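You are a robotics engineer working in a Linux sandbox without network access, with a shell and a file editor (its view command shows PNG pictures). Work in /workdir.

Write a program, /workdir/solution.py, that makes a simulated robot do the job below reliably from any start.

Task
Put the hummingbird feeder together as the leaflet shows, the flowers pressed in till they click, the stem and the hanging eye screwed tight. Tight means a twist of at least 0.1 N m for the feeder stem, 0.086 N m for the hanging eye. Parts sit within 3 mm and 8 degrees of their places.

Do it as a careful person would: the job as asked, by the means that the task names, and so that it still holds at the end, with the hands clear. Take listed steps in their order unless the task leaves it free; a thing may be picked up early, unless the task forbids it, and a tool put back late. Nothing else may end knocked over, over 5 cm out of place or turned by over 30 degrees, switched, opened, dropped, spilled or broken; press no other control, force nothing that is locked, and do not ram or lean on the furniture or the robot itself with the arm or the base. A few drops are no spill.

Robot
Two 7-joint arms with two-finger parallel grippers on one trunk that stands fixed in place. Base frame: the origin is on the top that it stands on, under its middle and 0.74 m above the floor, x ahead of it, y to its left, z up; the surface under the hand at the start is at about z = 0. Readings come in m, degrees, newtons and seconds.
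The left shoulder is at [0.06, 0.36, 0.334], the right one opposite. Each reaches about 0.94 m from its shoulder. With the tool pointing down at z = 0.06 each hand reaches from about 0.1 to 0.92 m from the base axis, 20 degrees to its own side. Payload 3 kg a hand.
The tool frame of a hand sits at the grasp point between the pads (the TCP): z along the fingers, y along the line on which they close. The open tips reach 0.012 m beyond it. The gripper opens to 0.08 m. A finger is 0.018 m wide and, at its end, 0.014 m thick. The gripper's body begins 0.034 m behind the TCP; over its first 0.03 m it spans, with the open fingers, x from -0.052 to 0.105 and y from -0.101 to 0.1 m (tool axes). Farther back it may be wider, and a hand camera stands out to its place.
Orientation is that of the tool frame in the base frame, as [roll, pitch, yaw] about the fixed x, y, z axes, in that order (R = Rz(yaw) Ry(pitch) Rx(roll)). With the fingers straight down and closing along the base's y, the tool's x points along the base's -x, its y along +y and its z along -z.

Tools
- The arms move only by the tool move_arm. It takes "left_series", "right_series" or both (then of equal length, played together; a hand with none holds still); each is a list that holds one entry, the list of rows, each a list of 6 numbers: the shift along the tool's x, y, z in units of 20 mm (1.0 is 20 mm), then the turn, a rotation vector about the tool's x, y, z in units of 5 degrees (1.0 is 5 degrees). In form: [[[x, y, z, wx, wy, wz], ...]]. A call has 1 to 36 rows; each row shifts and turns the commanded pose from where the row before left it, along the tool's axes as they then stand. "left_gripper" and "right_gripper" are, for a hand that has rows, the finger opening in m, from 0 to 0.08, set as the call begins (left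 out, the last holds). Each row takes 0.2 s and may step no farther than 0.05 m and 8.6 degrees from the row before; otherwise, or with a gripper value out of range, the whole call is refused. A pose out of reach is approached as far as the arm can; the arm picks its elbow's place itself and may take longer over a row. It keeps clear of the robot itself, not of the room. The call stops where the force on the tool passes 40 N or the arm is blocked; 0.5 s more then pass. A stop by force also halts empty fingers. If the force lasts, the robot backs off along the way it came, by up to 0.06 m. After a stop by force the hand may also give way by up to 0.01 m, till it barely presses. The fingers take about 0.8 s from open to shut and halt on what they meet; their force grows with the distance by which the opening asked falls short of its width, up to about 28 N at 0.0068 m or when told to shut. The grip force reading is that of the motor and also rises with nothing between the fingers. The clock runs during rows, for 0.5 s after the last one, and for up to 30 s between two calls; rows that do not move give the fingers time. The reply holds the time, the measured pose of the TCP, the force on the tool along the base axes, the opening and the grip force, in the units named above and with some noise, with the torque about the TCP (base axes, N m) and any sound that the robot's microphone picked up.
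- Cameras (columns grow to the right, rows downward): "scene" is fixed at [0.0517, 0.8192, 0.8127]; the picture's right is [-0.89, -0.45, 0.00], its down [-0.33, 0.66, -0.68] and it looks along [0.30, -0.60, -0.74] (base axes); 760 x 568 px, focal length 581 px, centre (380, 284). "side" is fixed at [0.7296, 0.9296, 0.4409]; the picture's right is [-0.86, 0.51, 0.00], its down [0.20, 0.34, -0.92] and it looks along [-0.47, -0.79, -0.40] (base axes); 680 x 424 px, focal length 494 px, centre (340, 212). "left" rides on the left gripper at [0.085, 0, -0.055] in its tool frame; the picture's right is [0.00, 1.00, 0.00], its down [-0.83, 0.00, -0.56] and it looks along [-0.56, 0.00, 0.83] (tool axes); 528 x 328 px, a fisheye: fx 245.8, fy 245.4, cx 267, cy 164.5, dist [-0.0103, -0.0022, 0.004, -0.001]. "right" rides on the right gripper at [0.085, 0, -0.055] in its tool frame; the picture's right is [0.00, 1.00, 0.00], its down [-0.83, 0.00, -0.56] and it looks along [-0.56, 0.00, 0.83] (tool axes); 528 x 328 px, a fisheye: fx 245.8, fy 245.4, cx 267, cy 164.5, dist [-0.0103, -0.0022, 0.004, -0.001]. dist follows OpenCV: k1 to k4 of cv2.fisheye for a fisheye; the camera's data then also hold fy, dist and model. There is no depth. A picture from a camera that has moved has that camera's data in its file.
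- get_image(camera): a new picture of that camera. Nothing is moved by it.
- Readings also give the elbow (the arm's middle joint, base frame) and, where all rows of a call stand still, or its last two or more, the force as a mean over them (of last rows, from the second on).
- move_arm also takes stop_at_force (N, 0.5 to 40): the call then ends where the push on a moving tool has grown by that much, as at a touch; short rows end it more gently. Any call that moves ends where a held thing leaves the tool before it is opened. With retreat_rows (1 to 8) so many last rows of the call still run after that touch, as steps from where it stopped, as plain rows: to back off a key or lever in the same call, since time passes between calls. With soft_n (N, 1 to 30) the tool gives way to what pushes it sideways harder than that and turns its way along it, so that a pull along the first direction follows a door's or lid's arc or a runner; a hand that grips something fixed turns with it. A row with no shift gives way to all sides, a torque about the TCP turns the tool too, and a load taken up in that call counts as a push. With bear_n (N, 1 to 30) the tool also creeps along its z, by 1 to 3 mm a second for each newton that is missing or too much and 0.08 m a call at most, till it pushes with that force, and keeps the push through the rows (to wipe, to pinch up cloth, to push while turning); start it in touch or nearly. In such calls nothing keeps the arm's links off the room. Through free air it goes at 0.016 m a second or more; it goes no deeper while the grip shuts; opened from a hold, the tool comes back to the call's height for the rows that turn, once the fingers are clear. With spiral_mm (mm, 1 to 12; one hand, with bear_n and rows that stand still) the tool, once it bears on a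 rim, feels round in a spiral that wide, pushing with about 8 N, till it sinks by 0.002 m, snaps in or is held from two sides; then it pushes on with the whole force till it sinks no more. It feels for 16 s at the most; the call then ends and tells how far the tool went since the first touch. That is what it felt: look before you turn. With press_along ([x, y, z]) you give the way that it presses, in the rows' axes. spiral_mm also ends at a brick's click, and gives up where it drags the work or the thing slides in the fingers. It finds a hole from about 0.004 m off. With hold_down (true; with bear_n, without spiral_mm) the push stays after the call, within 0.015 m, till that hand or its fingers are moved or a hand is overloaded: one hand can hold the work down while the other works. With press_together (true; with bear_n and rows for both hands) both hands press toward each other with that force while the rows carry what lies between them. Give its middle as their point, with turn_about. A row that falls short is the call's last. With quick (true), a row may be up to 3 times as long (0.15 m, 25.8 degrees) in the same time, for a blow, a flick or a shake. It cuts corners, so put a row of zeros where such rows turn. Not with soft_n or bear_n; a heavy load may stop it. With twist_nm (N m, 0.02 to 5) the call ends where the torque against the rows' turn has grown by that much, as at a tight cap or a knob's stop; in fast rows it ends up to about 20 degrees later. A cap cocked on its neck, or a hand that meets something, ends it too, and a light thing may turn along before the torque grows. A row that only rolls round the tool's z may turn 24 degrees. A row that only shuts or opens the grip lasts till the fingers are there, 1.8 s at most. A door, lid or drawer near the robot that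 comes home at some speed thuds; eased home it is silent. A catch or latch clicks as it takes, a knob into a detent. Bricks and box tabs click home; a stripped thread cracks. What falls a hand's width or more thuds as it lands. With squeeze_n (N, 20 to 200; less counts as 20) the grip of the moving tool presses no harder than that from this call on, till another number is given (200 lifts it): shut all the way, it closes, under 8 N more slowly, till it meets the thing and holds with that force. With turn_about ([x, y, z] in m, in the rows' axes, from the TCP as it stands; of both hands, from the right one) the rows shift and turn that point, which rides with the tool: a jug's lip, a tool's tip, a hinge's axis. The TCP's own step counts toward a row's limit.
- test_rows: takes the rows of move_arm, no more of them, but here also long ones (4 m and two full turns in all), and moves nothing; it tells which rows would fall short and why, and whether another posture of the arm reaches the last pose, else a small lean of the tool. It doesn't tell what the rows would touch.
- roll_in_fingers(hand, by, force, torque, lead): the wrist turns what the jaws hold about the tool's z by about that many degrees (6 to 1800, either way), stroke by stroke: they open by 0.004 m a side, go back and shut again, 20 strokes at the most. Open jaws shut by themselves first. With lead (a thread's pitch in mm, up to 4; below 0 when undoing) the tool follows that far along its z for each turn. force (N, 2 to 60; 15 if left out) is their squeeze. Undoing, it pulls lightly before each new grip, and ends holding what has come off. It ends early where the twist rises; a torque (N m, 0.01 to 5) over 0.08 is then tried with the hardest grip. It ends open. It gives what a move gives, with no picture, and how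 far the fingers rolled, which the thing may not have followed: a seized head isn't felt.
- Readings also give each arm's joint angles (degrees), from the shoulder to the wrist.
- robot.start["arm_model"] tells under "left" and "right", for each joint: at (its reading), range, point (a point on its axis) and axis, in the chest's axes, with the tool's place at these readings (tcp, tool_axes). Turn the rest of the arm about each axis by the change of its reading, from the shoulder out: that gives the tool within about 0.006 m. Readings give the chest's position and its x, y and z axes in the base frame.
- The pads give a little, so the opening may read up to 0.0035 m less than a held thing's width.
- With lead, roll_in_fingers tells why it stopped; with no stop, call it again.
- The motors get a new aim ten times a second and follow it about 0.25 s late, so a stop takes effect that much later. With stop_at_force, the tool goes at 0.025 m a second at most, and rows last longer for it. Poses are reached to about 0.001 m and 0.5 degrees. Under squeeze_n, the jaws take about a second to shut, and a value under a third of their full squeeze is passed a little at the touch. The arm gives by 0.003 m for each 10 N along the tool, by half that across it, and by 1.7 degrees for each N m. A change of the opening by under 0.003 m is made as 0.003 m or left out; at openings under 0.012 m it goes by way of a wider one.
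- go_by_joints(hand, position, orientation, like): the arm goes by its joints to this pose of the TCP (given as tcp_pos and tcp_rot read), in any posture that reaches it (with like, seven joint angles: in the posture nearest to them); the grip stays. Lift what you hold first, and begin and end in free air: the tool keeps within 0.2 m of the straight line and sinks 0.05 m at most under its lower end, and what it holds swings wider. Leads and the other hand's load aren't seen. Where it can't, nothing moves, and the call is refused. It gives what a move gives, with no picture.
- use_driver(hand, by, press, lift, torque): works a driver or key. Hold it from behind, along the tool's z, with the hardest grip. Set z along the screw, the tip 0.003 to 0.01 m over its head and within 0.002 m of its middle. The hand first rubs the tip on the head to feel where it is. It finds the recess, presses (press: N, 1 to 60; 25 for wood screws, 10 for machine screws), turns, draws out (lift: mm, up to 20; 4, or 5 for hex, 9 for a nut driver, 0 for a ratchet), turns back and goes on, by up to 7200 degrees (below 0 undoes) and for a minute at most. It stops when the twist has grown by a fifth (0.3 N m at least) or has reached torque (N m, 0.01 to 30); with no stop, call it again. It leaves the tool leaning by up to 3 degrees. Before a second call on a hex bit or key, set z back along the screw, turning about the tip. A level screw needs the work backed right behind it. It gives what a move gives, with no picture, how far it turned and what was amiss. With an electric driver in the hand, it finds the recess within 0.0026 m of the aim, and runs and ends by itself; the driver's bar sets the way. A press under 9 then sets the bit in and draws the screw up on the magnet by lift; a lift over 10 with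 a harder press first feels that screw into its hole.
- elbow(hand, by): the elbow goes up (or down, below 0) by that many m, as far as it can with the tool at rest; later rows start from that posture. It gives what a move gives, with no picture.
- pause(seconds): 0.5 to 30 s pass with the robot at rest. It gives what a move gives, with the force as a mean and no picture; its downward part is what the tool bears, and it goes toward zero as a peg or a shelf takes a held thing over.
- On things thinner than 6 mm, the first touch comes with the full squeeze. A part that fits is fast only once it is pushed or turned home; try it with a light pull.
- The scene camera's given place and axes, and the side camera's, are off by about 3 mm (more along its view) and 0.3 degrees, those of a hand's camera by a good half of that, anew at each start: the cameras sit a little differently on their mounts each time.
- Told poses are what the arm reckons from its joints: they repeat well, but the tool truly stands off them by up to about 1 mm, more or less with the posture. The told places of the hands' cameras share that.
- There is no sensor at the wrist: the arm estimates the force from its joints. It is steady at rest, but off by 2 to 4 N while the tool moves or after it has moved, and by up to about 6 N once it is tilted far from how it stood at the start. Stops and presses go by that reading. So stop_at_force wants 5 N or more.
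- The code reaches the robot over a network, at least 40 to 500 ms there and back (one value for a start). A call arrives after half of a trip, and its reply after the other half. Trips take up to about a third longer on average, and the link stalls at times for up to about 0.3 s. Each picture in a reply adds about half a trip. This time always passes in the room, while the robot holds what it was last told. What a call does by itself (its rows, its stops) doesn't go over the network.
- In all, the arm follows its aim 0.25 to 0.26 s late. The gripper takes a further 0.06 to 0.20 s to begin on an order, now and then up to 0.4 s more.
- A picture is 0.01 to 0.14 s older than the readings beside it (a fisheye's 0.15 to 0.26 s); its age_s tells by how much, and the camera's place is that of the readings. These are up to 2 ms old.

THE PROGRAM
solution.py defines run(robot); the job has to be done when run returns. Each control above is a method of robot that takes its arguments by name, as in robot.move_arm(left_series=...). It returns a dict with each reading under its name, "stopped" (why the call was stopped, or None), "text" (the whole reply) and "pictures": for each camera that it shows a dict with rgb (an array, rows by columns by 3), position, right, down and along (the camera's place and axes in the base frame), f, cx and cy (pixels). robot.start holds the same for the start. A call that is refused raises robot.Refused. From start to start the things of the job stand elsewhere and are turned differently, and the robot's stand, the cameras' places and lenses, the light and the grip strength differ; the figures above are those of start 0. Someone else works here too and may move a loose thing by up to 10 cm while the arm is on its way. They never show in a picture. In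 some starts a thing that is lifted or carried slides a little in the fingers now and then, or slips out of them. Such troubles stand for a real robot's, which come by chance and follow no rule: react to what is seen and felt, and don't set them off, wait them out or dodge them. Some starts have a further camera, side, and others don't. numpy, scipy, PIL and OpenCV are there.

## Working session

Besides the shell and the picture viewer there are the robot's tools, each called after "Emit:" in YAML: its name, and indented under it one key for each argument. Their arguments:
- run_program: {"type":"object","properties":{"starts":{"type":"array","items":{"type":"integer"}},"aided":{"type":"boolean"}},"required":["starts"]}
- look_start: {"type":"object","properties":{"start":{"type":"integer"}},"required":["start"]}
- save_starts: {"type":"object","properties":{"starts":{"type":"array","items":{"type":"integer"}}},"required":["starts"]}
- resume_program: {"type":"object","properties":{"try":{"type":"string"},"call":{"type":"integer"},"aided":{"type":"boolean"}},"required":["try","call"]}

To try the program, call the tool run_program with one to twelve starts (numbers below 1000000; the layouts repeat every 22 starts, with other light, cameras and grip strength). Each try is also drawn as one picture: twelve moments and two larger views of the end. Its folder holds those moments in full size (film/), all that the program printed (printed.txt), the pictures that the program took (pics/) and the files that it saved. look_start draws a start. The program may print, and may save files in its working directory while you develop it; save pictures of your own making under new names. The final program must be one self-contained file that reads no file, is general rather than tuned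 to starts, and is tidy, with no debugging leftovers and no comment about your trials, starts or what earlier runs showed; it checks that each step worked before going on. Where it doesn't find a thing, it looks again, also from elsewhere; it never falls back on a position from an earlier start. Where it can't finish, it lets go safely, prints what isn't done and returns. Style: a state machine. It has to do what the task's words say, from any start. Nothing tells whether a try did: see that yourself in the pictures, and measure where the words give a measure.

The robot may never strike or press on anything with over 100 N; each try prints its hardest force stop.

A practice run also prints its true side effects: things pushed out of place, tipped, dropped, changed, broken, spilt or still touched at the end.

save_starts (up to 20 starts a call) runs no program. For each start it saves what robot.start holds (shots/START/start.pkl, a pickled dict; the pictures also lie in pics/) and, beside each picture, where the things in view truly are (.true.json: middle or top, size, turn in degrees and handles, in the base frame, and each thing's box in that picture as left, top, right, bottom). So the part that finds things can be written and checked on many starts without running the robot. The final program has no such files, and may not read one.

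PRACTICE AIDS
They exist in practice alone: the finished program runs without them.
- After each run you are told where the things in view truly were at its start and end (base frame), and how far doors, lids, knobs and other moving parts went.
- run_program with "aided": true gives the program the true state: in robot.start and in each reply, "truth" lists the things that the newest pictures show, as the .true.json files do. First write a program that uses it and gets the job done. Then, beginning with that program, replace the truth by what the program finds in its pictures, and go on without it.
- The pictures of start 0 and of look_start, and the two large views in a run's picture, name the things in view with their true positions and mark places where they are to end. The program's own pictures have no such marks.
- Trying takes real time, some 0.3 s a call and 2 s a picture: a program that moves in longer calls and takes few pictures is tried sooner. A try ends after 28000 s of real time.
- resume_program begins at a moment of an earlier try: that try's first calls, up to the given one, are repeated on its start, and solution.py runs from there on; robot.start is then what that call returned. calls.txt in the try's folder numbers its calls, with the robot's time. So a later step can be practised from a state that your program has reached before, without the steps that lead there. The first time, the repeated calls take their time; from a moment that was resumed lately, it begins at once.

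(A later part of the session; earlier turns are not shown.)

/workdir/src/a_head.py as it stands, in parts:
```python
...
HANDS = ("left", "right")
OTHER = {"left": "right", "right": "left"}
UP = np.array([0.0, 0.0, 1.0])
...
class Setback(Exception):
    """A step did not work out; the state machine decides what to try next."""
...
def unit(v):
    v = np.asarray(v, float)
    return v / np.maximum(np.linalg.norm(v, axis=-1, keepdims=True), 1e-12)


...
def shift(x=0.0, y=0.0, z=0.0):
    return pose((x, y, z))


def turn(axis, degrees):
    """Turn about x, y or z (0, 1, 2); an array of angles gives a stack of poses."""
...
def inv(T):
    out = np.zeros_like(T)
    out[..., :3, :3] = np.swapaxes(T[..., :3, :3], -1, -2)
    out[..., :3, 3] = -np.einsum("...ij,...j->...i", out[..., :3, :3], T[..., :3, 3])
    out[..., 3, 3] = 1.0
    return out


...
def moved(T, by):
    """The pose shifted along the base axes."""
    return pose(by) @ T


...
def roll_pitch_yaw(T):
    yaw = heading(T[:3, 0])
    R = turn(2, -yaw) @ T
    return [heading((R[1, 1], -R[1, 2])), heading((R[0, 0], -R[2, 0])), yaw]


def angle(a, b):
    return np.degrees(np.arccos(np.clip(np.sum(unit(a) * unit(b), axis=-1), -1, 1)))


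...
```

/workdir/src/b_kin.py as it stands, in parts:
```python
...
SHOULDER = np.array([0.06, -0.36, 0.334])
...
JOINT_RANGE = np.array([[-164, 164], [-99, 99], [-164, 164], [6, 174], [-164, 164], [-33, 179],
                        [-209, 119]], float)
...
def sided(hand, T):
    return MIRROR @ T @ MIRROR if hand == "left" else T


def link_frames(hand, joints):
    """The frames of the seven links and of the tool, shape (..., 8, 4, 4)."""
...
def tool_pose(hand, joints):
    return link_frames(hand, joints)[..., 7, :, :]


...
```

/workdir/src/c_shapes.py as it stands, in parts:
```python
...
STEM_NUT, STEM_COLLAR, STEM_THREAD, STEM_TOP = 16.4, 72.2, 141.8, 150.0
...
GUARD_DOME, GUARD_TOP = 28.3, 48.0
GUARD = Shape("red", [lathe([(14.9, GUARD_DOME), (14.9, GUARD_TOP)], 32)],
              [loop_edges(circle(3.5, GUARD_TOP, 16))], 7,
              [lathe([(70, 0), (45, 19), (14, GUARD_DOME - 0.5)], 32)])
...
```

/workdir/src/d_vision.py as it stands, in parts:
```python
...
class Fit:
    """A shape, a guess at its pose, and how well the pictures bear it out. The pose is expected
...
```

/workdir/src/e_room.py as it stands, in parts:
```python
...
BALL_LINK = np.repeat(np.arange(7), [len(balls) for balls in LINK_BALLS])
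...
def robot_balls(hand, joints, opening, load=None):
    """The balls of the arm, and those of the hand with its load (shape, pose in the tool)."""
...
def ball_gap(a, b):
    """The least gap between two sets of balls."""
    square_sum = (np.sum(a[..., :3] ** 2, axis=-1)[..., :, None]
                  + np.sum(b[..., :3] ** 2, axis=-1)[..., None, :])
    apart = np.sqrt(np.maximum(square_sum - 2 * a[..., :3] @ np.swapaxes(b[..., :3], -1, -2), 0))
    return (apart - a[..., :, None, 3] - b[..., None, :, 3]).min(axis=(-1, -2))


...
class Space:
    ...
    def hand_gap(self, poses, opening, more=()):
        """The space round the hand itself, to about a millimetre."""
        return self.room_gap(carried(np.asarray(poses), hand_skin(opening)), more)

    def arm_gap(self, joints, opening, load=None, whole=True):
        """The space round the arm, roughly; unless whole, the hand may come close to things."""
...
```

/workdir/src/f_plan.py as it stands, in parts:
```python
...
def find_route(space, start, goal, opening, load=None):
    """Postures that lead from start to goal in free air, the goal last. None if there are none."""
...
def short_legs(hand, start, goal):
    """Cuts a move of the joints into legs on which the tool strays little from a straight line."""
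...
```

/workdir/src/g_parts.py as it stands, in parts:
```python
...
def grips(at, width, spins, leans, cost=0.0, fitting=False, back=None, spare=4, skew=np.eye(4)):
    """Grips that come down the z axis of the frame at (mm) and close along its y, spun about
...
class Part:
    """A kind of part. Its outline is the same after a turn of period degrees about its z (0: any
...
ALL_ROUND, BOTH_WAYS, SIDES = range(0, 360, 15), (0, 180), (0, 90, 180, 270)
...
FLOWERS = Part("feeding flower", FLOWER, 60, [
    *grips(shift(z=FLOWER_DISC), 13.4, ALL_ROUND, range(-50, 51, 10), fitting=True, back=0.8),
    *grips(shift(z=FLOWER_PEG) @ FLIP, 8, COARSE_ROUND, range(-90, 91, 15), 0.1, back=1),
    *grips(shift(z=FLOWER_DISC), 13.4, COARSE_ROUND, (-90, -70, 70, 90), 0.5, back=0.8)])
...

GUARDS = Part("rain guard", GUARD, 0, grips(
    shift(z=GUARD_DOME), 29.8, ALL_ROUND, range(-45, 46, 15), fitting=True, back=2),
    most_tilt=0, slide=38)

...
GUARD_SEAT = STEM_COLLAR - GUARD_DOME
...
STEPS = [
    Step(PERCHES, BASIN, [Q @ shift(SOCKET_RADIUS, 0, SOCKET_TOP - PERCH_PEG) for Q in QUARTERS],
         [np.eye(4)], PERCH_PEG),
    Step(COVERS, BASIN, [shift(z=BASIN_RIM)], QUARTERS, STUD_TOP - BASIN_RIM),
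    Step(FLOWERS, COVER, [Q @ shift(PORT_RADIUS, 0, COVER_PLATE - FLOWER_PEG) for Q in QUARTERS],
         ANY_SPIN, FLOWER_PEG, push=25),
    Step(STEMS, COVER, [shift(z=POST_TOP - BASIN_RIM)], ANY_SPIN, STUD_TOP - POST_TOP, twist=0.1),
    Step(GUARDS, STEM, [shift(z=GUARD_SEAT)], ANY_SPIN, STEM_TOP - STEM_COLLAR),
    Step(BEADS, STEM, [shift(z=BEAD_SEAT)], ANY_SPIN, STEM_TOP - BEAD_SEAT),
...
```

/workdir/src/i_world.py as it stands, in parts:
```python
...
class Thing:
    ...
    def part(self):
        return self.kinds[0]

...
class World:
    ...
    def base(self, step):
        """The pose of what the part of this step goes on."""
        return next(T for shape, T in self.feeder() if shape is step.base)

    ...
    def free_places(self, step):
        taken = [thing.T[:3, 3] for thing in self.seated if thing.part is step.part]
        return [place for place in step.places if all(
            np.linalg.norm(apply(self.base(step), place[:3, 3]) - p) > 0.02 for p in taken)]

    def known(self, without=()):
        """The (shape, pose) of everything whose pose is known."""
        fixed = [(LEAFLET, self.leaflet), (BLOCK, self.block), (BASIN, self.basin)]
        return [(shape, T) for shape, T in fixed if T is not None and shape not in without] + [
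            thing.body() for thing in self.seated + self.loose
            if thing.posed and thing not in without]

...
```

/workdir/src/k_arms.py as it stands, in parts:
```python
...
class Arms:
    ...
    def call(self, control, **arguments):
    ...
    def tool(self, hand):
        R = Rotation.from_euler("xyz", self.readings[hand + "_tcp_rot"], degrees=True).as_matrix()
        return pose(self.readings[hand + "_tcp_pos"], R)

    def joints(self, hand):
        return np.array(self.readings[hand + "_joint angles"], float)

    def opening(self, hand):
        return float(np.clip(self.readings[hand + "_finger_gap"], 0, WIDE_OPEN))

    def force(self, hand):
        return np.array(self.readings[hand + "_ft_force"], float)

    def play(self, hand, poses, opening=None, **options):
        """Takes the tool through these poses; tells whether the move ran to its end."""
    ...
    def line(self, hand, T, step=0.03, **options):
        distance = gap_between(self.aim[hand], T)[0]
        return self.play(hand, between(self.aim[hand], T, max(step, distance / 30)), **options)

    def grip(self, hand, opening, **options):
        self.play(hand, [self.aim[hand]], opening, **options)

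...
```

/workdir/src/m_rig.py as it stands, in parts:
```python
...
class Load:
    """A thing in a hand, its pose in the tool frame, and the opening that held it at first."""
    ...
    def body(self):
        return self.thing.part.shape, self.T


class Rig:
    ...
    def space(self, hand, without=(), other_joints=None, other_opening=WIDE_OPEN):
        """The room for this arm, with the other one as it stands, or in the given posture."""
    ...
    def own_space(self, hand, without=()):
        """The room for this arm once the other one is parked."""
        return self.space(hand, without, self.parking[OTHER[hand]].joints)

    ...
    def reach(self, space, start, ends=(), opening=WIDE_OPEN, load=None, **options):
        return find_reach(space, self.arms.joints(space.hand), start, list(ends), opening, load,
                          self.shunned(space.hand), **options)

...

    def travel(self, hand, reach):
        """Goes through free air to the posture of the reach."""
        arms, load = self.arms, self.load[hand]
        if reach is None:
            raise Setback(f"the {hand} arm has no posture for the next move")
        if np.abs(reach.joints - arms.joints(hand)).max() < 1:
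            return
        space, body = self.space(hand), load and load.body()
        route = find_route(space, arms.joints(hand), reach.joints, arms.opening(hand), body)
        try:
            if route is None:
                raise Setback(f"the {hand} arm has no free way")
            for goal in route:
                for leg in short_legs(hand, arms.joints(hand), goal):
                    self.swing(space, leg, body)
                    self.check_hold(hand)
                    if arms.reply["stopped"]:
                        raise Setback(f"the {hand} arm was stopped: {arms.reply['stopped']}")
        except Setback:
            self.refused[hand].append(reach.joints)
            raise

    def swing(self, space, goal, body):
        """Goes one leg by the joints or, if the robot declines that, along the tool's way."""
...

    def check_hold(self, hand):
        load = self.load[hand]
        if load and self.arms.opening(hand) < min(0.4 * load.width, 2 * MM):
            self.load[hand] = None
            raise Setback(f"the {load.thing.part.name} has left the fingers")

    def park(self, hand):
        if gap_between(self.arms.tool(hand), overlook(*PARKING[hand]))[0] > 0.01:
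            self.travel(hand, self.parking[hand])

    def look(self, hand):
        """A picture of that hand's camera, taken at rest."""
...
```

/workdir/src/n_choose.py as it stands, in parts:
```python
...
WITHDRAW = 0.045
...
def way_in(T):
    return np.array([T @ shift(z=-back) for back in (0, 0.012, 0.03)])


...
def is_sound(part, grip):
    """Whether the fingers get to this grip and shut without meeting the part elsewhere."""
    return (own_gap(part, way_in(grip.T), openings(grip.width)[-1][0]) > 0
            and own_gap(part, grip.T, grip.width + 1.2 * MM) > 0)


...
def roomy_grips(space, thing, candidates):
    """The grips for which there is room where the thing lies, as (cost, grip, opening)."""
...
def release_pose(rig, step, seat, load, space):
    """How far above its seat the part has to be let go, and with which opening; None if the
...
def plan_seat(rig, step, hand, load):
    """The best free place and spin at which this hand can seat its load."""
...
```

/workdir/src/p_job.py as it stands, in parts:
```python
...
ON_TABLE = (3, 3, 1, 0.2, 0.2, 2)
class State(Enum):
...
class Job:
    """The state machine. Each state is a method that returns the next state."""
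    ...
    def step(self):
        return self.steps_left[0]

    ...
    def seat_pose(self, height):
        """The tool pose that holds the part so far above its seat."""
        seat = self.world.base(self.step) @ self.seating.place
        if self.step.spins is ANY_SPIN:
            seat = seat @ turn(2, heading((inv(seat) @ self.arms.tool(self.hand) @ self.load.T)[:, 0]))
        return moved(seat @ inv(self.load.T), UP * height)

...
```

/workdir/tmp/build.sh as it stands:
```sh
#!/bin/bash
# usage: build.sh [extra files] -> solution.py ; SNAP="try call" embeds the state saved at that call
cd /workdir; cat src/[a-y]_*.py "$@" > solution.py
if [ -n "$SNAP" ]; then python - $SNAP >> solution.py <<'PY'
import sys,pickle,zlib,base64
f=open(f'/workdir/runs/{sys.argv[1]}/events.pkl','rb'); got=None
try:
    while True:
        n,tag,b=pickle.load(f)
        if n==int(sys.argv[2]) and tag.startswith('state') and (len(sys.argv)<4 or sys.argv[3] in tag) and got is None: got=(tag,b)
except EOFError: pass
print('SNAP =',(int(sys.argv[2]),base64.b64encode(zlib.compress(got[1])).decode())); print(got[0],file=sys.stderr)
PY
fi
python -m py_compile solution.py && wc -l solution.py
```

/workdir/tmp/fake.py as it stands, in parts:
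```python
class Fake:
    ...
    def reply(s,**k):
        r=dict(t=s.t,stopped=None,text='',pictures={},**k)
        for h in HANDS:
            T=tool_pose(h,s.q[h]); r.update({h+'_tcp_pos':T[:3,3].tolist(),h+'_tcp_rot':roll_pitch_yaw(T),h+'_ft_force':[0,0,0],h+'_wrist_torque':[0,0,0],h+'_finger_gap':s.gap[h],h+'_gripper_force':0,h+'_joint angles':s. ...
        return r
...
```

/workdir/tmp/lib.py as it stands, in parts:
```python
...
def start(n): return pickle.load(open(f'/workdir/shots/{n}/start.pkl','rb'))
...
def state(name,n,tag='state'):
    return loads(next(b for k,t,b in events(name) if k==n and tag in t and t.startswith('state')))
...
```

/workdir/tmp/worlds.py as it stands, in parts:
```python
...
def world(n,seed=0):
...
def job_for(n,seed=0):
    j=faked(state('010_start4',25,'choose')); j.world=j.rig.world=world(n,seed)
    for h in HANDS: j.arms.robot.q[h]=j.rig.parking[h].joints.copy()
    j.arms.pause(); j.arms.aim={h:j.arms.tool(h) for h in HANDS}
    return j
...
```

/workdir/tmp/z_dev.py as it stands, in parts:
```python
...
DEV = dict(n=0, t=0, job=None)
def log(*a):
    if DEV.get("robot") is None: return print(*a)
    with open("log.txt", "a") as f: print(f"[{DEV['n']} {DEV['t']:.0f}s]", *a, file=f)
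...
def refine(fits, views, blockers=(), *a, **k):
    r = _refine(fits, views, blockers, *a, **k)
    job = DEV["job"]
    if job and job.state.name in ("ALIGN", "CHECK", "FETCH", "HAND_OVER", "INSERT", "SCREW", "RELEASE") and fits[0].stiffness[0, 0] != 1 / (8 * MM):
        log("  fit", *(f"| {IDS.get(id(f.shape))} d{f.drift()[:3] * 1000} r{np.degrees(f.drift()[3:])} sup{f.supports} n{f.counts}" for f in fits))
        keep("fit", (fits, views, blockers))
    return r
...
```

View /workdir/tmp/v.png

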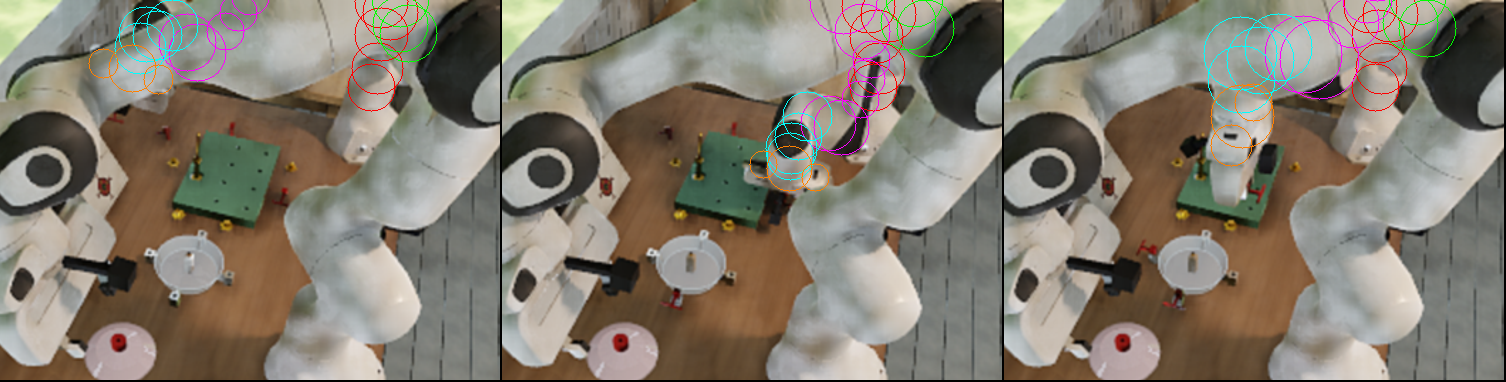

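```bash
cd /workdir; python - <<'E'
s=open('src/m_rig.py').read()
old=s[s.index("    def travel(self"):s.index("    def check_hold")]
new='''    def travel(self, hand, reach):
        """Goes through free air to the posture of the reach."""
        arms, load = self.arms, self.load[hand]
        if reach is None:
            raise Setback(f"the {hand} arm has no posture for the next move")
        if np.abs(reach.joints - arms.joints(hand)).max() < 1:
            return
        route = find_route(self.space(hand), arms.joints(hand), reach.joints, arms.opening(hand),
                           load and load.body())
        try:
            if route is None:
                raise Setback(f"the {hand} arm has no free way")
            for goal in route:
                for leg in short_legs(hand, arms.joints(hand), goal):
                    if not arms.swing(hand, leg):
                        self.check_hold(hand)
                        raise Setback(f"the {hand} arm was stopped: {arms.reply['stopped']}")
        except Setback:
            self.refused[hand].append(reach.joints)
            raise
        self.check_hold(hand)

'''
open('src/m_rig.py','w').write(s.replace(old,new))
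E
cat > tmp/t26.py <<'E'
exec(open('tmp/lib.py').read()); exec(open('tmp/worlds.py').read())
def seat(j,th,place=None):
    st=j.step; w=j.world; w.loose.remove(th); th.T=w.base(st)@w.free_places(st)[0]; w.seated.append(th)
j=job_for(4); w=j.world
while j.step.part is not GUARDS: seat(j,next(t for t in w.loose if t.part is j.step.part))
th=next(t for t in w.loose if t.part is GUARDS)
sp=j.rig.own_space('left',[th]); G=roomy_grips(sp,th,GUARDS.grips); print(len(G),[is_sound(GUARDS,g) for g in GUARDS.grips[:7]])
for c,g,o in G[:3]:
    ld=Load(th,inv(g.T),g.width); st=j.step; seatT=w.base(st)@st.places[0]
    print(g.T[:3,3],release_pose(j.rig,st,seatT,ld,sp))
    for sl in (0,0.02,0.038):
        T=moved(seatT@inv(ld.T),UP*sl); print(sl,sp.hand_gap(way_in(T),0.038),T[:3,3],w.base(st)[2,3]+0.15)
    print(plan_seat(j.rig,st,'left',ld))
E
python tmp/t26.py
```

```text
142 [np.True_, np.True_, np.True_, np.True_, np.True_, np.True_, np.True_]
[0.   0.   0.04] (np.float64(0.036000000000000004), 0.0388, np.float64(1.0819999999999985))
0 [-0. -0. -0.] [0.34 0.2  0.14] 0.206
0.02 [-0.   -0.    0.02] [0.34 0.2  0.16] 0.206
0.038 [0.01 0.02 0.02] [0.34 0.2  0.18] 0.206
None
[0.   0.   0.04] (np.float64(0.036000000000000004), 0.0388, np.float64(1.0819999999999985))
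0 [-0. -0. -0.] [0.34 0.2  0.14] 0.206
0.02 [-0.   -0.    0.02] [0.34 0.2  0.16] 0.206
0.038 [0.01 0.02 0.02] [0.34 0.2  0.18] 0.206
None
[0.   0.   0.04] (np.float64(0.036000000000000004), 0.0388, np.float64(1.0819999999999985))
0 [-0. -0. -0.] [0.34 0.2  0.14] 0.206
0.02 [-0.   -0.    0.02] [0.34 0.2  0.16] 0.206
0.038 [0.01 0.02 0.02] [0.34 0.2  0.18] 0.206
None
```

```bash
cd /workdir; python - <<'E'
s=open('src/g_parts.py').read()
s=s.replace("""GUARDS = Part("rain guard", GUARD, 0, grips(
    shift(z=GUARD_DOME), 29.8, ALL_ROUND, range(-45, 46, 15), fitting=True, back=2),
    most_tilt=0, slide=38)""","""GUARDS = Part("rain guard", GUARD, 0, [
    *grips(shift(z=GUARD_DOME), 29.8, ALL_ROUND, (-48, 48), fitting=True, back=2),
    *grips(shift(z=GUARD_DOME), 29.8, ALL_ROUND, (-24, 0, 24), 1.0, True, 2)],
    most_tilt=0, slide=38)""")
s=s.replace("ANY_SPIN, STEM_TOP - STEM_COLLAR),","ANY_SPIN, STEM_TOP - GUARD_SEAT),")
open('src/g_parts.py','w').write(s)
E
python tmp/t26.py 2>&1 | tail -8
cat > tmp/x4.py <<'E'
def rel(self,goal,tag):
    a,h=self.arms,self.hand
    log(tag,(a.tool(h)[:3,3]-goal[:3,3])*1000,'F',a.force(h),'M',np.array(a.readings[h+'_wrist_torque']),'j7 %.0f'%a.joints(h)[6],'gap %.1f'%(a.opening(h)*1000),(a.reply.get('stopped') or '')[:90],[l for l in a.reply['text'].split('\n') if not l.startswith(('left_','right_','t:','chest','left joints','right joints','stopped'))])
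def insert(self):
    a,h,st=self.arms,self.hand,self.step
    goal=self.seat_pose(self.seating.slide)
    a.line(h,moved(goal,-UP*0.005*(self.seating.slide==0)),stop_at_force=10); rel(self,goal,'lowered')
    if st.part is FLOWERS:
        for n in (10,15,20,25,30):
            a.play(h,[a.aim[h]]*8,bear_n=n); rel(self,goal,'bear %d'%n); a.aim[h]=a.tool(h)
    if st.twist:
        T=a.tool(h); a.aim[h]=T
        a.play(h,[T]*5,bear_n=5); rel(self,goal,'bear'); a.aim[h]=a.tool(h)
        for k in range(3):
            T=a.aim[h]; a.play(h,[T@turn(2,d) for d in (10,20,30)],bear_n=5); rel(self,goal,'turn30'); a.aim[h]=a.tool(h)
        for k in range(4):
            a.call('roll_in_fingers',hand=h,by=360,force=25,torque=0.12,lead=1.0); rel(self,goal,'roll'); a.aim[h]=a.tool(h)
            views=[self.rig.look(h),self.rig.look(OTHER[h])]
            fs=[Fit(st.part.shape,self.world.base(st)@self.seating.place@shift(z=0.003),(3,3,5,5,5,30)),Fit(st.base,self.world.base(st),(3,3,1,.2,.2,10))]
            refine(fs,views,[b for b in self.world.known() if b[0] is not st.base],slack=1.5)
            log('seat error',(inv(fs[1].T@self.seating.place)@fs[0].T)[:3,3]*1000,angle(fs[0].T[:3,2],UP))
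    a.grip(h,self.seating.opening); th=self.load.thing; th.T=self.world.base(st)@self.seating.place; self.rig.load[h]=None
    a.line(h,a.aim[h]@shift(z=-WITHDRAW)); a.line(h,moved(a.aim[h],UP*0.02),opening=0.08)
    views=[self.rig.look(h),self.rig.look(OTHER[h])]
    fs=[Fit(th.part.shape,th.T,(3,3,3,5,5,5)),Fit(st.base,self.world.base(st),ON_TABLE)]
    refine(fs,views,[b for b in self.world.known() if b[0] is not st.base],slack=1.5)
    log('seat error',(inv(fs[1].T@self.seating.place)@fs[0].T)[:3,3]*1000,angle(fs[0].T[:3,2],UP))
    self.world.seated.append(th)
    return State.CHOOSE
Job.insert=insert
Job.finish=lambda self: State.DONE
_init=Job.__init__
def _i(self,robot):
    _init(self,robot)
    x=robot.start['right_tcp_pos']; log(x)
    b=next(t for t in robot.start['truth'] if 'basin' in t['name'])['centre']
    keepers=(1,2) if abs(b[0]-0.34)<0.002 and abs(b[1]-0.201)<0.002 else (1,3,4,5,6,7)
    STEPS[:]=[STEPS[i] for i in keepers]
Job.__init__=_i
E
tmp/build.sh tmp/z_dev.py tmp/x4.py
```

```text
0.02 [0.01 0.02 0.02] [0.34 0.2  0.16] 0.206
0.038 [0.01 0.02 0.02] [0.34 0.2  0.18] 0.206
<__main__.Plan object at 0x7f5742d0afd0>
[0.   0.   0.05] (np.float64(0.0), 0.0388, np.float64(0.15))
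0 [0.01 0.01 0.02] [0.34 0.2  0.14] 0.206
0.02 [0.01 0.02 0.02] [0.34 0.2  0.16] 0.206
0.038 [0.01 0.02 0.02] [0.34 0.2  0.18] 0.206
<__main__.Plan object at 0x7f5742cdd350>
2381 solution.py
```

Emit:
run_program:
  starts: [4,1]
  aided: true

```text
start 4: the program ran to its end; ended at 88 s after 50 calls; force stops 0; side effects: hb cover is still touched; picture: runs/017_start4/film.png
truly, at the start (base frame, m): feeder basin middle [0.34, 0.201, 0.032], turned -91.0 degrees; feeder cover middle [0.114, 0.521, 0.011], turned -167.0 degrees; perch middle [0.515, -0.002, 0.009], turned 67.0 degrees; perch middle [0.376, -0.284, 0.009], turned 108.0 degrees; perch middle [0.542, -0.219, 0.009], turned -48.0 degrees; perch middle [0.192, -0.082, 0.009], turned 88.0 degrees; rain guard middle [0.404, 0.436, 0.024], turned -15.0 degrees; bead middle [0.177, 0.648, 0.009], turned -60.0 degrees; ant moat middle [0.351, 0.674, 0.015], turned 59.0 degrees; feeding flower middle [0.195, -0.19, 0.012], turned -155.0 degrees; feeding flower middle [0.296, 0.054, 0.012], turned -153.0 degrees; feeding flower middle [0.413, 0.057, 0.012], turned -141.0 degrees; feeding flower middle [0.483, -0.111, 0.012], turned -125.0 degrees; feeder stem middle [0.408, -0.068, 0.081], turned -90.0 degrees; hanging eye middle [0.484, 0.57, 0.012], turned -27.0 degrees; leaflet middle [0.675, 0.182, 0.133], turned -92.0 degrees
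truly, at the end (base frame, m): feeder basin middle [0.34, 0.201, 0.032], turned -91.0 degrees; feeder cover middle [0.34, 0.2, 0.115], turned 89.0 degrees; perch middle [0.515, -0.002, 0.009], turned 67.0 degrees; perch middle [0.376, -0.284, 0.009], turned 108.0 degrees; perch middle [0.542, -0.219, 0.009], turned -48.0 degrees; perch middle [0.192, -0.082, 0.009], turned 88.0 degrees; rain guard middle [0.404, 0.436, 0.024], turned -15.0 degrees; bead middle [0.177, 0.648, 0.009], turned -60.0 degrees; ant moat middle [0.351, 0.674, 0.015], turned 59.0 degrees; feeding flower middle [0.195, -0.19, 0.012], turned -155.0 degrees; feeding flower middle [0.296, 0.054, 0.012], turned -153.0 degrees; feeding flower middle [0.413, 0.057, 0.012], turned -141.0 degrees; feeding flower middle [0.483, -0.111, 0.012], turned -125.0 degrees; feeder stem middle [0.408, -0.068, 0.081], turned -90.0 degrees; hanging eye middle [0.484, 0.57, 0.012], turned -27.0 degrees; drying block middle [0.335, -0.105, 0.013], turned -90.0 degrees
seated 0 t 87 cpu 11 ['go_by_joints was refused: it found no way there; nothing moved']

start 1: the program ran to its end; ended at 65 s after 41 calls; force stops 0; side effects: hb cover is still touched; picture: runs/017_start1/film.png
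truly, at the start (base frame, m): feeder basin middle [0.218, 0.169, 0.032], turned 160.0 degrees; feeder cover middle [0.262, 0.422, 0.011], turned -103.0 degrees; perch middle [0.136, -0.143, 0.009], turned 68.0 degrees; perch middle [0.415, 0.073, 0.009], turned -25.0 degrees; perch middle [0.529, -0.064, 0.009], turned -34.0 degrees; perch middle [0.474, -0.225, 0.009], turned -43.0 degrees; rain guard middle [0.46, 0.408, 0.024], turned -94.0 degrees; bead middle [0.63, 0.6, 0.009], turned -91.0 degrees; ant moat middle [0.261, 0.612, 0.015], turned 23.0 degrees; feeding flower middle [0.477, 0.18, 0.012], turned 70.0 degrees; feeding flower middle [0.332, 0.002, 0.012], turned 172.0 degrees; feeding flower middle [0.167, -0.036, 0.012], turned -15.0 degrees; feeding flower middle [0.188, -0.291, 0.012], turned -136.0 degrees; feeder stem middle [0.408, -0.118, 0.081], turned -90.0 degrees; hanging eye middle [0.452, 0.529, 0.012], turned -127.0 degrees; leaflet middle [0.667, 0.103, 0.133], turned -93.0 degrees
truly, at the end (base frame, m): feeder basin middle [0.218, 0.169, 0.032], turned 160.0 degrees; feeder cover middle [0.262, 0.421, 0.081], turned -103.0 degrees; perch middle [0.136, -0.143, 0.009], turned 68.0 degrees; perch middle [0.415, 0.073, 0.009], turned -25.0 degrees; perch middle [0.529, -0.064, 0.009], turned -34.0 degrees; perch middle [0.474, -0.225, 0.009], turned -43.0 degrees; rain guard middle [0.46, 0.408, 0.024], turned -94.0 degrees; bead middle [0.63, 0.6, 0.009], turned -91.0 degrees; ant moat middle [0.261, 0.612, 0.015], turned 23.0 degrees; feeding flower middle [0.477, 0.18, 0.012], turned 70.0 degrees; feeding flower middle [0.332, 0.002, 0.012], turned 172.0 degrees; feeding flower middle [0.167, -0.036, 0.012], turned -15.0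 degrees; feeding flower middle [0.188, -0.291, 0.012], turned -136.0 degrees; feeder stem middle [0.408, -0.118, 0.081], turned -90.0 degrees; hanging eye middle [0.452, 0.529, 0.012], turned -127.0 degrees
seated 0 t 64 cpu 14 ['go_by_joints was refused: it found no way there; nothing moved']
```

```bash
cd /workdir; cat runs/017_start4/log.txt | cut -c1-250; echo; cat runs/017_start1/log.txt | cut -c1-400
```

```text
[0 0s] [0.6015, -0.1579, 0.2907]
[25 35s] SURVEY -> CHOOSE  cpu 5
[25 35s] CHOOSE -> INSPECT  cpu 0
[36 61s] INSPECT -> FETCH ('feeder cover', array([0.12, 0.52, 0.01]), 'tilt 0') cpu 1
[41 72s]   fit | COVER d[-0.55 -0.31 -0.08] r[-0.11  0.17  0.08] sup[0.98 0.98 0.92] n[301 301 286]
[47 80s]   fit | COVER d[-0.3  -0.16  0.36] r[-0.12 -0.3   0.14] sup[0.93] n[191]
[47 80s] FETCH -> ALIGN left cpu 2
[49 87s] ALIGN SETBACK go_by_joints was refused: it found no way there; nothing moved
[49 87s] RECOVER -> DONE  cpu 0

[0 0s] [0.5696, -0.0804, 0.2841]
[24 28s] SURVEY -> CHOOSE  cpu 8
[24 28s] CHOOSE -> INSPECT  cpu 0
[31 49s] INSPECT -> FETCH ('feeder cover', array([0.26, 0.42, 0.01]), 'tilt 0') cpu 1
[34 58s]   fit | COVER d[ 0.54  0.58 -0.03] r[-0.07 -0.17 -0.06] sup[0.99 0.98 0.97] n[304 301 302]
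[40 64s]   fit | COVER d[0.31 0.24 0.19] r[-0.25 -0.02  0.02] sup[0.83] n[219]
[40 64s] FETCH -> ALIGN left cpu 3
[40 64s] ALIGN SETBACK go_by_joints was refused: it found no way there; nothing moved
[40 64s] RECOVER -> DONE  cpu 0
```

```bash
cd /workdir; cat > tmp/t22.py <<'E'
exec(open('tmp/lib.py').read())
for name,n in (('017_start4',49),('017_start1',40)):
    j=state(name,n,'recover'); h=next(h for h in HANDS if j.rig.refused[h]); o=OTHER[h]
    goal=j.rig.refused[h][0]; q0=j.arms.joints(h); print(name,h,'now',q0,'other',j.arms.joints(o),tool_pose(o,j.arms.joints(o))[:3,3])
    sp=j.rig.space(h); ld=j.rig.load[h]; ld=ld and ld.body()
    route=find_route(sp,q0,goal,j.arms.opening(h),ld); at=q0; legs=[]
    for g in route:
        legs+=short_legs(h,at,g); at=g
    at=q0
    oarm,ohand=robot_balls(o,j.arms.joints(o),0.03)
    for g in legs[:2]:
        print('leg',g.round(),tool_pose(h,g)[:3,3],np.round(roll_pitch_yaw(tool_pose(h,g))))
        for k in np.linspace(0,1,6):
            qq=at*(1-k)+k*g
            arm,hand=robot_balls(h,qq,0.08)
            print('   ',(tool_pose(h,qq)[:3,3]*1000).round(), '%.3f %.3f %.3f'%(sp.arm_gap(qq,0.08), ball_gap(np.r_[arm,hand],np.r_[oarm,ohand]), ball_gap(hand,arm[BALL_LINK<=4])))
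        at=g
E
python tmp/t22.py; tail -3 runs/017_start4/moves.txt
```

```text
017_start4 right now [-37.3 -18.2   7.1 130.7 -12.2  92.8 -28.7] other [ 86.1   2.7 -52.7 149.8  -5.4  58.   -8.8] [0.34 0.2  0.13]
leg [ 10. -53.  12. 135. -24.  37.  34.] [ 0.43 -0.21  0.7 ] [-175.   66. -178.]
    [ 347. -580.  370.] 0.046 0.343 0.046
    [ 412. -539.  415.] 0.050 0.342 0.052
    [ 462. -474.  475.] 0.050 0.343 0.060
    [ 486. -391.  546.] 0.050 0.346 0.056
    [ 476. -298.  622.] 0.050 0.315 0.053
    [ 426. -209.  699.] 0.050 0.298 0.054
leg [ 33. -70.  14. 137. -30.  10.  66.] [ 0.16 -0.09  0.85] [57. 62. 97.]
    [ 426. -209.  699.] 0.050 0.298 0.054
    [ 387. -171.  735.] 0.050 0.289 0.055
    [ 339. -139.  769.] 0.050 0.273 0.055
    [ 284. -114.  800.] 0.050 0.272 0.057
    [223. -99. 827.] 0.050 0.271 0.059
    [159. -94. 849.] 0.050 0.269 0.057
017_start1 left now [ -12.1    9.9  -21.5  156.5 -153.   -23.9 -162.2] other [-37.1 -18.1   7.  130.6 -12.4  93.  -28.7] [ 0.35 -0.58  0.37]
leg [ -46.   -8.   24.  143. -138.   21.  -75.] [0.55 0.56 0.28] [-125.  -38.  -27.]
    [262. 422.  92.] 0.050 0.472 0.067
    [327. 448.  98.] 0.050 0.474 0.068
    [392. 478. 121.] 0.050 0.477 0.063
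    [452. 509. 161.] 0.050 0.481 0.054
    [504. 538. 216.] 0.045 0.486 0.045
    [546. 560. 281.] 0.039 0.481 0.039
leg [ -42.   17.   68.  148. -146.   31.  -58.] [0.48 0.13 0.14] [-156.  -46.  -47.]
    [546. 560. 281.] 0.039 0.481 0.039
    [563. 477. 233.] 0.038 0.486 0.038
    [564. 389. 193.] 0.038 0.490 0.038
    [550. 299. 164.] 0.038 0.490 0.038
    [521. 210. 146.] 0.038 0.460 0.038
    [480. 126. 142.] 0.038 0.405 0.038
46 pause  {'seconds': 0.5}  
48 go_by_joints left {} [215.2 705.1 233.2] F [ 1.3 -1.2  1.3] M [0.06 0.07 0.22] gap 33.3 29.2  
49 go_by_joints left {} [340.8 198.6 127.1] F [ 1.9 -1.2 -0.7] M [0.12 0.25 0.14] gap 33.3 29.1  
```

```bash
cd /workdir; cat > tmp/x5.py <<'E'
def run(robot):
    DEV["robot"]=robot
    rig=Rig(robot); a=rig.arms; rs=np.random.default_rng(int(abs(robot.start['right_tcp_pos'][0])*1e4)); out=[]
    for h in HANDS:
        T=a.tool(h); a.line(h,moved(T,UP*(0.4-T[2,3])))
    for h in HANDS:
        rig.park(OTHER[h]); n=0
        while n<90:
            q0=a.joints(h); q=np.clip(q0+rs.normal(0,1,7)*(25,20,30,20,45,30,50)+0.15*(np.array([10,-10,0,120,0,60,-45])-q0),JOINT_RANGE[:,0]+5,JOINT_RANGE[:,1]-5)
            P=tool_pose(h,q)
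            if P[0,3]<0.1 or P[2,3]>0.8 or P[2,2]>0.4 or len(short_legs(h,q0,q))>1: continue
            W=np.linspace(q0,q,20)
            if rig.space(h).arm_gap(W[1:],0.08).min()<0.02 or link_frames(h,W)[:,:,0,3].min()<-0.25: continue
            n+=1
            try: ok=a.swing(h,q); out.append((h,q0,q,a.joints(h),'' if ok else 'stop'))
            except Setback as e: out.append((h,q0,q,None,str(e)))
        for k in range(20):
            try: rig.park(h); break
            except Setback:
                prev=[o[3] for o in out if o[3] is not None and o[0]==h]
                try: a.swing(h,prev[-2-k])
                except Setback: pass
        else: break
    pickle.dump(out,open('probe.pkl','wb')); print(len(out),sum(o[3] is None for o in out))
E
tmp/build.sh tmp/z_dev.py tmp/x5.py
```

```text
2366 solution.py
```

Emit:
run_program:
  starts: [4,1]
  aided: true

```text
start 4: the program ran to its end; ended at 461 s after 185 calls; force stops 0; side effects: none; picture: runs/018_start4/film.png
truly, at the start (base frame, m): feeder basin middle [0.34, 0.201, 0.032], turned -91.0 degrees; feeder cover middle [0.114, 0.521, 0.011], turned -167.0 degrees; perch middle [0.515, -0.002, 0.009], turned 67.0 degrees; perch middle [0.376, -0.284, 0.009], turned 108.0 degrees; perch middle [0.542, -0.219, 0.009], turned -48.0 degrees; perch middle [0.192, -0.082, 0.009], turned 88.0 degrees; rain guard middle [0.404, 0.436, 0.024], turned -15.0 degrees; bead middle [0.177, 0.648, 0.009], turned -60.0 degrees; ant moat middle [0.351, 0.674, 0.015], turned 59.0 degrees; feeding flower middle [0.195, -0.19, 0.012], turned -155.0 degrees; feeding flower middle [0.296, 0.054, 0.012], turned -153.0 degrees; feeding flower middle [0.413, 0.057, 0.012], turned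 -141.0 degrees; feeding flower middle [0.483, -0.111, 0.012], turned -125.0 degrees; feeder stem middle [0.408, -0.068, 0.081], turned -90.0 degrees; hanging eye middle [0.484, 0.57, 0.012], turned -27.0 degrees; leaflet middle [0.675, 0.182, 0.133], turned -92.0 degrees
truly, at the end (base frame, m): feeder basin middle [0.34, 0.201, 0.032], turned -91.0 degrees; feeder cover middle [0.114, 0.521, 0.011], turned -167.0 degrees; perch middle [0.515, -0.002, 0.009], turned 67.0 degrees; perch middle [0.376, -0.284, 0.009], turned 108.0 degrees; perch middle [0.542, -0.219, 0.009], turned -48.0 degrees; perch middle [0.192, -0.082, 0.009], turned 88.0 degrees; rain guard middle [0.404, 0.436, 0.024], turned -15.0 degrees; bead middle [0.177, 0.648, 0.009], turned -60.0 degrees; ant moat middle [0.351, 0.674, 0.015], turned 59.0 degrees; feeding flower middle [0.195, -0.19, 0.012], turned -155.0 degrees; feeding flower middle [0.296, 0.054, 0.012], turned -153.0 degrees; feeding flower middle [0.413, 0.057, 0.012], turned -141.0 degrees; feeding flower middle [0.483, -0.111, 0.012], turned -125.0 degrees; feeder stem middle [0.408, -0.068, 0.081], turned -90.0 degrees; hanging eye middle [0.484, 0.57, 0.012], turned -27.0 degrees; short herb box middle [0.407, -0.887, 0.086], turned -90.0 degrees
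180 1

start 1: the program ran to its end; ended at 446 s after 186 calls; force stops 0; side effects: none; picture: runs/018_start1/film.png
truly, at the start (base frame, m): feeder basin middle [0.218, 0.169, 0.032], turned 160.0 degrees; feeder cover middle [0.262, 0.422, 0.011], turned -103.0 degrees; perch middle [0.136, -0.143, 0.009], turned 68.0 degrees; perch middle [0.415, 0.073, 0.009], turned -25.0 degrees; perch middle [0.529, -0.064, 0.009], turned -34.0 degrees; perch middle [0.474, -0.225, 0.009], turned -43.0 degrees; rain guard middle [0.46, 0.408, 0.024], turned -94.0 degrees; bead middle [0.63, 0.6, 0.009], turned -91.0 degrees; ant moat middle [0.261, 0.612, 0.015], turned 23.0 degrees; feeding flower middle [0.477, 0.18, 0.012], turned 70.0 degrees; feeding flower middle [0.332, 0.002, 0.012], turned 172.0 degrees; feeding flower middle [0.167, -0.036, 0.012], turned -15.0 degrees; feeding flower middle [0.188, -0.291, 0.012], turned -136.0 degrees; feeder stem middle [0.408, -0.118, 0.081], turned -90.0 degrees; hanging eye middle [0.452, 0.529, 0.012], turned -127.0 degrees; leaflet middle [0.667, 0.103, 0.133], turned -93.0 degrees
truly, at the end (base frame, m): feeder basin middle [0.218, 0.169, 0.032], turned 160.0 degrees; feeder cover middle [0.262, 0.422, 0.011], turned -103.0 degrees; perch middle [0.136, -0.143, 0.009], turned 68.0 degrees; perch middle [0.415, 0.073, 0.009], turned -25.0 degrees; perch middle [0.529, -0.064, 0.009], turned -34.0 degrees; perch middle [0.474, -0.225, 0.009], turned -43.0 degrees; rain guard middle [0.46, 0.408, 0.024], turned -94.0 degrees; bead middle [0.63, 0.6, 0.009], turned -91.0 degrees; ant moat middle [0.261, 0.612, 0.015], turned 23.0 degrees; feeding flower middle [0.477, 0.18, 0.012],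 turned 70.0 degrees; feeding flower middle [0.332, 0.002, 0.012], turned 172.0 degrees; feeding flower middle [0.167, -0.036, 0.012], turned -15.0 degrees; feeding flower middle [0.188, -0.291, 0.012], turned -136.0 degrees; feeder stem middle [0.408, -0.118, 0.081], turned -90.0 degrees; hanging eye middle [0.452, 0.529, 0.012], turned -127.0 degrees
180 0
```

```bash
cd /workdir; cat > tmp/t27.py <<'E'
exec(open('tmp/lib.py').read())
import collections
out=[o for f in glob.glob('runs/018_*/probe.pkl') for o in pickle.load(open(f,'rb'))]
print(len(out),collections.Counter(o[4] for o in out))
print('landing error',np.percentile([np.abs(o[3]-o[2]).max() for o in out if o[3] is not None],[50,75,90,95,100]))
for h,q0,q,r,m in out:
    if r is None: print(h[0],q0.round(),q.round(),(tool_pose(h,q)[:3,3]*100).round(),'tilt %.0f'%angle(tool_pose(h,q)[:3,2],-UP))
E
python tmp/t27.py | head -70
```

```text
360 Counter({'': 359, 'go_by_joints was refused: it found no way there; nothing moved': 1})
landing error [  1.38   2.95   5.25   7.67 313.98]
l [ 16.   1. -28. 110.  46.  60. -60.] [  -8.  -55.   -7.  132.   72.   75. -110.] [38. 29. 74.] tilt 82
```

```bash
cd /workdir; cat >> tmp/t27.py <<'E'
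print()
for h,q0,q,r,m in out:
    if r is not None and np.abs(r-q).max()>9: print(h[0],q0.round(),q.round(),r.round(),(tool_pose(h,q)[:3,3]*100).round())
ok=np.array([o[2] for o in out if o[3] is not None and np.abs(o[3]-o[2]).max()<9]); print(ok.min(0).round(),ok.max(0).round())
print(sorted([(round(o[2][1]),round(tool_pose(o[0],o[2])[2,3],2)) for o in out if o[3] is not None])[:25])
print(np.percentile([np.abs(o[2]-o[1]).max() for o in out],[50,90,100]))
E
python tmp/t27.py | tail -n +5 | sed 's/np.float64//g'
```

```text
l [ 10.  -7. -50. 145.  38.  68.  10.] [ 22. -62. -32. 133.  61.  43.  26.] [ -5. -49. -23. 132.  80.  64.  19.] [42. 47. 75.]
l [ 54.   6. -89. 119. -40.  -4.  22.] [ 69.  35. -98. 156.  18.  -7. -69.] [  69.   35. -101.  157.    8.   -8.  -61.] [45. 69. 28.]
l [  76.   66. -121.  170.   80.  -25.  -19.] [  87.   32. -118.  162.  -37.  -10.  -29.] [  89.   32. -116.  163.  -21.  -10.  -42.] [47. 59. 26.]
l [  78.   24. -130.  114.  -70.   26.   98.] [  81.   64. -133.  121.  -71.   11.   56.] [  37.  -30.  -30.  124. -127.   85.   44.] [54. 54. 74.]
r [  6. -11.  -7. 106.  59.  66. -35.] [-14.   1.  34. 129. -15.  73. -86.] [ -1.   1.  21. 129. -15.  73. -87.] [ 49. -25.  24.]
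r [ 70. -44.  -7. 128. -56.  65. -64.] [ 81. -62. -37. 132. -93.  52. -99.] [  64.  -52.  -32.  133.  -83.   37. -100.] [ 51. -23.  67.]
r [  12.  -22.  -35.  132.   59.    7. -203.] [  16.  -64.  -39.  137.   83.    7. -204.] [ -14.  -48.  -28.  137.   98.   33. -204.] [ 39. -68.  67.]
r [-37. -14. -12. 154.  18. -20. -73.] [-51. -14. -10. 150.  50. -12. -74.] [-55. -15.  -8. 152.  38. -12. -63.] [ 23. -86.  36.]
l [   3.    5.   -5.  141.  -10.  -28. -186.] [ -12.   -3.   -9.  137.   40.   10. -185.] [  -1.   -4.  -20.  137.   39.    9. -184.] [60. 60. 33.]
l [  53.  -14.  -52.  133.  -43.   24. -169.] [  60.  -50.  -67.  114.   -2.   18. -196.] [-32. -10.  -2. 108.  81.  49. 118.] [62. 63. 64.]
l [ 34.  -8. -14.  98.  30.  84. -68.] [11. -3. -3. 99.  3. 60. -4.] [ 23.  -2. -14.  99.   2.  60.  -3.] [67. 27. 54.]
l [-22. -18.  27. 125.  29.  41. -65.] [-28. -51.  11. 136.  89.  99. -20.] [ -5. -50.   0. 136.  80.  83. -19.] [38. 19. 68.]
l [-31. -10. -26.  84.  19. 108. -16.] [-14.   1.  30. 107. -22.  94. -13.] [  4.   1.  13. 108. -22.  93. -14.] [55. 30. 39.]
r [108.  -8. -41. 114. 152.  30. -35.] [ 84.   0. -30.  93. 108.  46. -69.] [ 96.   0. -42.  93. 109.  46. -69.] [40. 24. 72.]
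r [ 18. -60. -26. 164. -53.  52.  12.] [ 24. -88. -21. 167. -73.  31. -37.] [ -29.  -67.   -3.  149. -123.  -30.   32.] [ 36. -37.  59.]
r [ -29.  -67.   -3.  149. -123.  -30.   32.] [ -20.  -40.   56.  125. -144.   12.  114.] [  -5.  -31.   46.  128. -134.   19.   95.] [46.  5. 55.]
[-136.  -73. -134.   77. -159.  -28. -204.] [112.  63. 110. 169. 159. 155. 114.]
[(-88, (0.59)), (-73, (0.5)), (-69, (0.51)), (-64, (0.67)), (-62, (0.67)), (-62, (0.75)), (-61, (0.27)), (-60, (0.47)), (-59, (0.38)), (-59, (0.51)), (-56, (0.59)), (-53, (0.37)), (-52, (0.36)), (-51, (0.34)), (-51, (0.67)), (-51, (0.68)), (-51, (0.68)), (-50, (0.33)), (-50, (0.58)), (-50, (0.64)), (-50, (0.67)), (-50, (0.76)), (-49, (0.28)), (-49, (0.67)), (-48, (0.72))]
[ 52.95  92.25 159.48]
```

```bash
cd /workdir; cat > tmp/t28.py <<'E'
exec(open('tmp/lib.py').read())
out=[o for f in glob.glob('runs/018_*/probe.pkl') for o in pickle.load(open(f,'rb'))]
def feat(h,q):
    F=sided(h,link_frames(h,q)); return (np.r_[F[3,:3,3],F[5,:3,3]]*100).round()
for h,q0,q,r,m in out:
    if r is None or np.abs(r-q).max()>14: print(h[0],q.round(),feat(h,q),None if r is None else feat(h,r))
A=np.array([feat(o[0],o[3]) for o in out if o[3] is not None]); print(A[np.argsort(A[:,0])[:14]]); print(A.min(0),A.max(0))
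print(feat('right',[10,-53,12,135,-24,37,34]),feat('left',[-46,-8,24,143,-138,21,-75]))
E
python tmp/t28.py
```

```text
l [ 22. -62. -32. 133.  61.  43.  26.] [-15. -49.  55.  21. -54.  70.] [-13. -38.  60.  21. -54.  71.]
l [  87.   32. -118.  162.  -37.  -10.  -29.] [ 14. -23.  62.  30. -49.  39.] [ 14. -23.  62.  30. -48.  37.]
l [  81.   64. -133.  121.  -71.   11.   56.] [ 16. -11.  52.  39. -38.  69.] [  1. -45.  64.  39. -39.  68.]
l [  -8.  -55.   -7.  132.   72.   75. -110.] [-15. -34.  58.  20. -43.  75.] None
r [ 81. -62. -37. 132. -93.  52. -99.] [  7. -61.  54.  32. -34.  69.] [  1. -56.  58.  32. -34.  69.]
r [  16.  -64.  -39.  137.   83.    7. -204.] [-17. -48.  53.  18. -59.  66.] [-13. -35.  60.  18. -59.  66.]
l [  60.  -50.  -67.  114.   -2.   18. -196.] [  1. -59.  56.  40. -63.  63.] [  8. -38.  66.  40. -60.  69.]
l [-28. -51.  11. 136.  89.  99. -20.] [-10. -26.  60.  25. -38.  71.] [-13. -34.  60.  25. -38.  71.]
l [-14.   1.  30. 107. -22.  94. -13.] [ 15. -34.  65.  52. -23.  61.] [ 14. -34.  65.  52. -23.  61.]
r [ 24. -88. -21. 167. -73.  31. -37.] [-22. -51.  42.  14. -42.  57.] [-17. -24.  54.  15. -43.  66.]
r [ -20.  -40.   56.  125. -144.   12.  114.] [ -7. -24.  61.  26.  -4.  62.] [ -5. -29.  64.  28.  -7.  62.]
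[[-21. -42.  51.  13. -21.  51.]
 [-20. -35.  53.   5. -65.  54.]
 [-18. -36.  56.  19. -49.  49.]
 [-17. -29.  56.  -4. -65.  46.]
 [-17. -52.  50.  21. -44.  51.]
 [-17. -24.  54.  15. -43.  66.]
 [-15. -47.  56.  24. -43.  53.]
 [-15. -36.  59.  21. -52.  56.]
 [-14. -47.  57.  25. -48.  59.]
 [-14. -33.  59.  25. -33.  59.]
 [-13. -41.  60.  21. -31.  77.]
 [-13. -37.  60.  24. -40.  70.]
 [-13. -35.  60.  18. -59.  66.]
 [-13. -34.  60.  25. -38.  71.]]
[-21. -63.  50.  -4. -91.  34.] [ 26. -11.  66.  57.  10.  86.]
[-14. -38.  59.  20. -25.  72.] [ 11. -36.  66.  40. -49.  44.]
```

```bash
cd /workdir; cat >> tmp/t28.py <<'E'
print('----')
def sw(h,q):
    F=sided(h,link_frames(h,q)); s,e,w=SHOULDER,F[3,:3,3],F[5,:3,3]; u=unit(w-s); d=(e-s)-u*((e-s)@u); up=UP-u*u[2]
    return round(angle(d,up)),round(angle(u,UP)),round((e[2]-w[2])*100),round(unit(d)[2],2)
print([sw(h,q) for h,q0,q,r,m in out if r is None or np.abs(r-q).max()>14],sw('right',[10,-53,12,135,-24,37,34]),sw('left',[-46,-8,24,143,-138,21,-75]))
print([sw(h,r) for h,q0,q,r,m in out if r is not None and np.abs(r-q).max()>14])
S=[sw(h,r) for h,q0,q,r,m in out if r is not None]; print(sorted(S)[-8:]); print(sorted(S,key=lambda s:s[3])[:12]); print(sorted(S,key=lambda s:s[2])[:12])
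E
python tmp/t28.py | sed -n '/----/,$p' | sed 's/np.float64//g'
```

```text
----
[(61, 32, -15, (0.26)), (29, 80, 24, (0.86)), (76, 43, -17, (0.17)), (16, 20, -16, (0.34)), (63, 36, -14, (0.27)), (65, 39, -13, (0.26)), (58, 56, -6, (0.44)), (18, 27, -11, (0.43)), (1, 60, 4, (0.87)), (64, 23, -15, (0.17)), (42, 53, -1, (0.6))] (23, 25, -13, (0.39)) (3, 74, 22, (0.96))
[(34, 31, -11, (0.43)), (29, 82, 25, (0.87)), (21, 44, -3, (0.65)), (45, 36, -10, (0.42)), (34, 38, -6, (0.51)), (0, 50, -3, (0.76)), (0, 27, -11, (0.46)), (0, 60, 4, (0.87)), (8, 19, -13, (0.32)), (27, 52, 2, (0.7))]
[(50, 68, 10, (0.6)), (50, 78, 15, (0.63)), (53, 28, -24, (0.28)), (55, 59, -4, (0.49)), (57, 55, 0, (0.44)), (58, 68, 8, (0.49)), (59, 72, 7, (0.49)), (60, 69, 3, (0.47))]
[(48, 16, -26, (0.19)), (53, 28, -24, (0.28)), (11, 19, -19, (0.32)), (8, 19, -13, (0.32)), (1, 20, -17, (0.34)), (36, 25, -19, (0.34)), (24, 25, -21, (0.39)), (45, 36, -10, (0.42)), (34, 31, -11, (0.43)), (32, 31, -12, (0.43)), (57, 55, 0, (0.44)), (39, 34, -15, (0.44))]
[(48, 16, -26, (0.19)), (53, 28, -24, (0.28)), (24, 25, -21, (0.39)), (25, 34, -19, (0.5)), (11, 19, -19, (0.32)), (36, 25, -19, (0.34)), (7, 38, -18, (0.61)), (1, 20, -17, (0.34)), (5, 39, -17, (0.62)), (25, 37, -16, (0.54)), (17, 28, -15, (0.45)), (39, 34, -15, (0.44))]
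```

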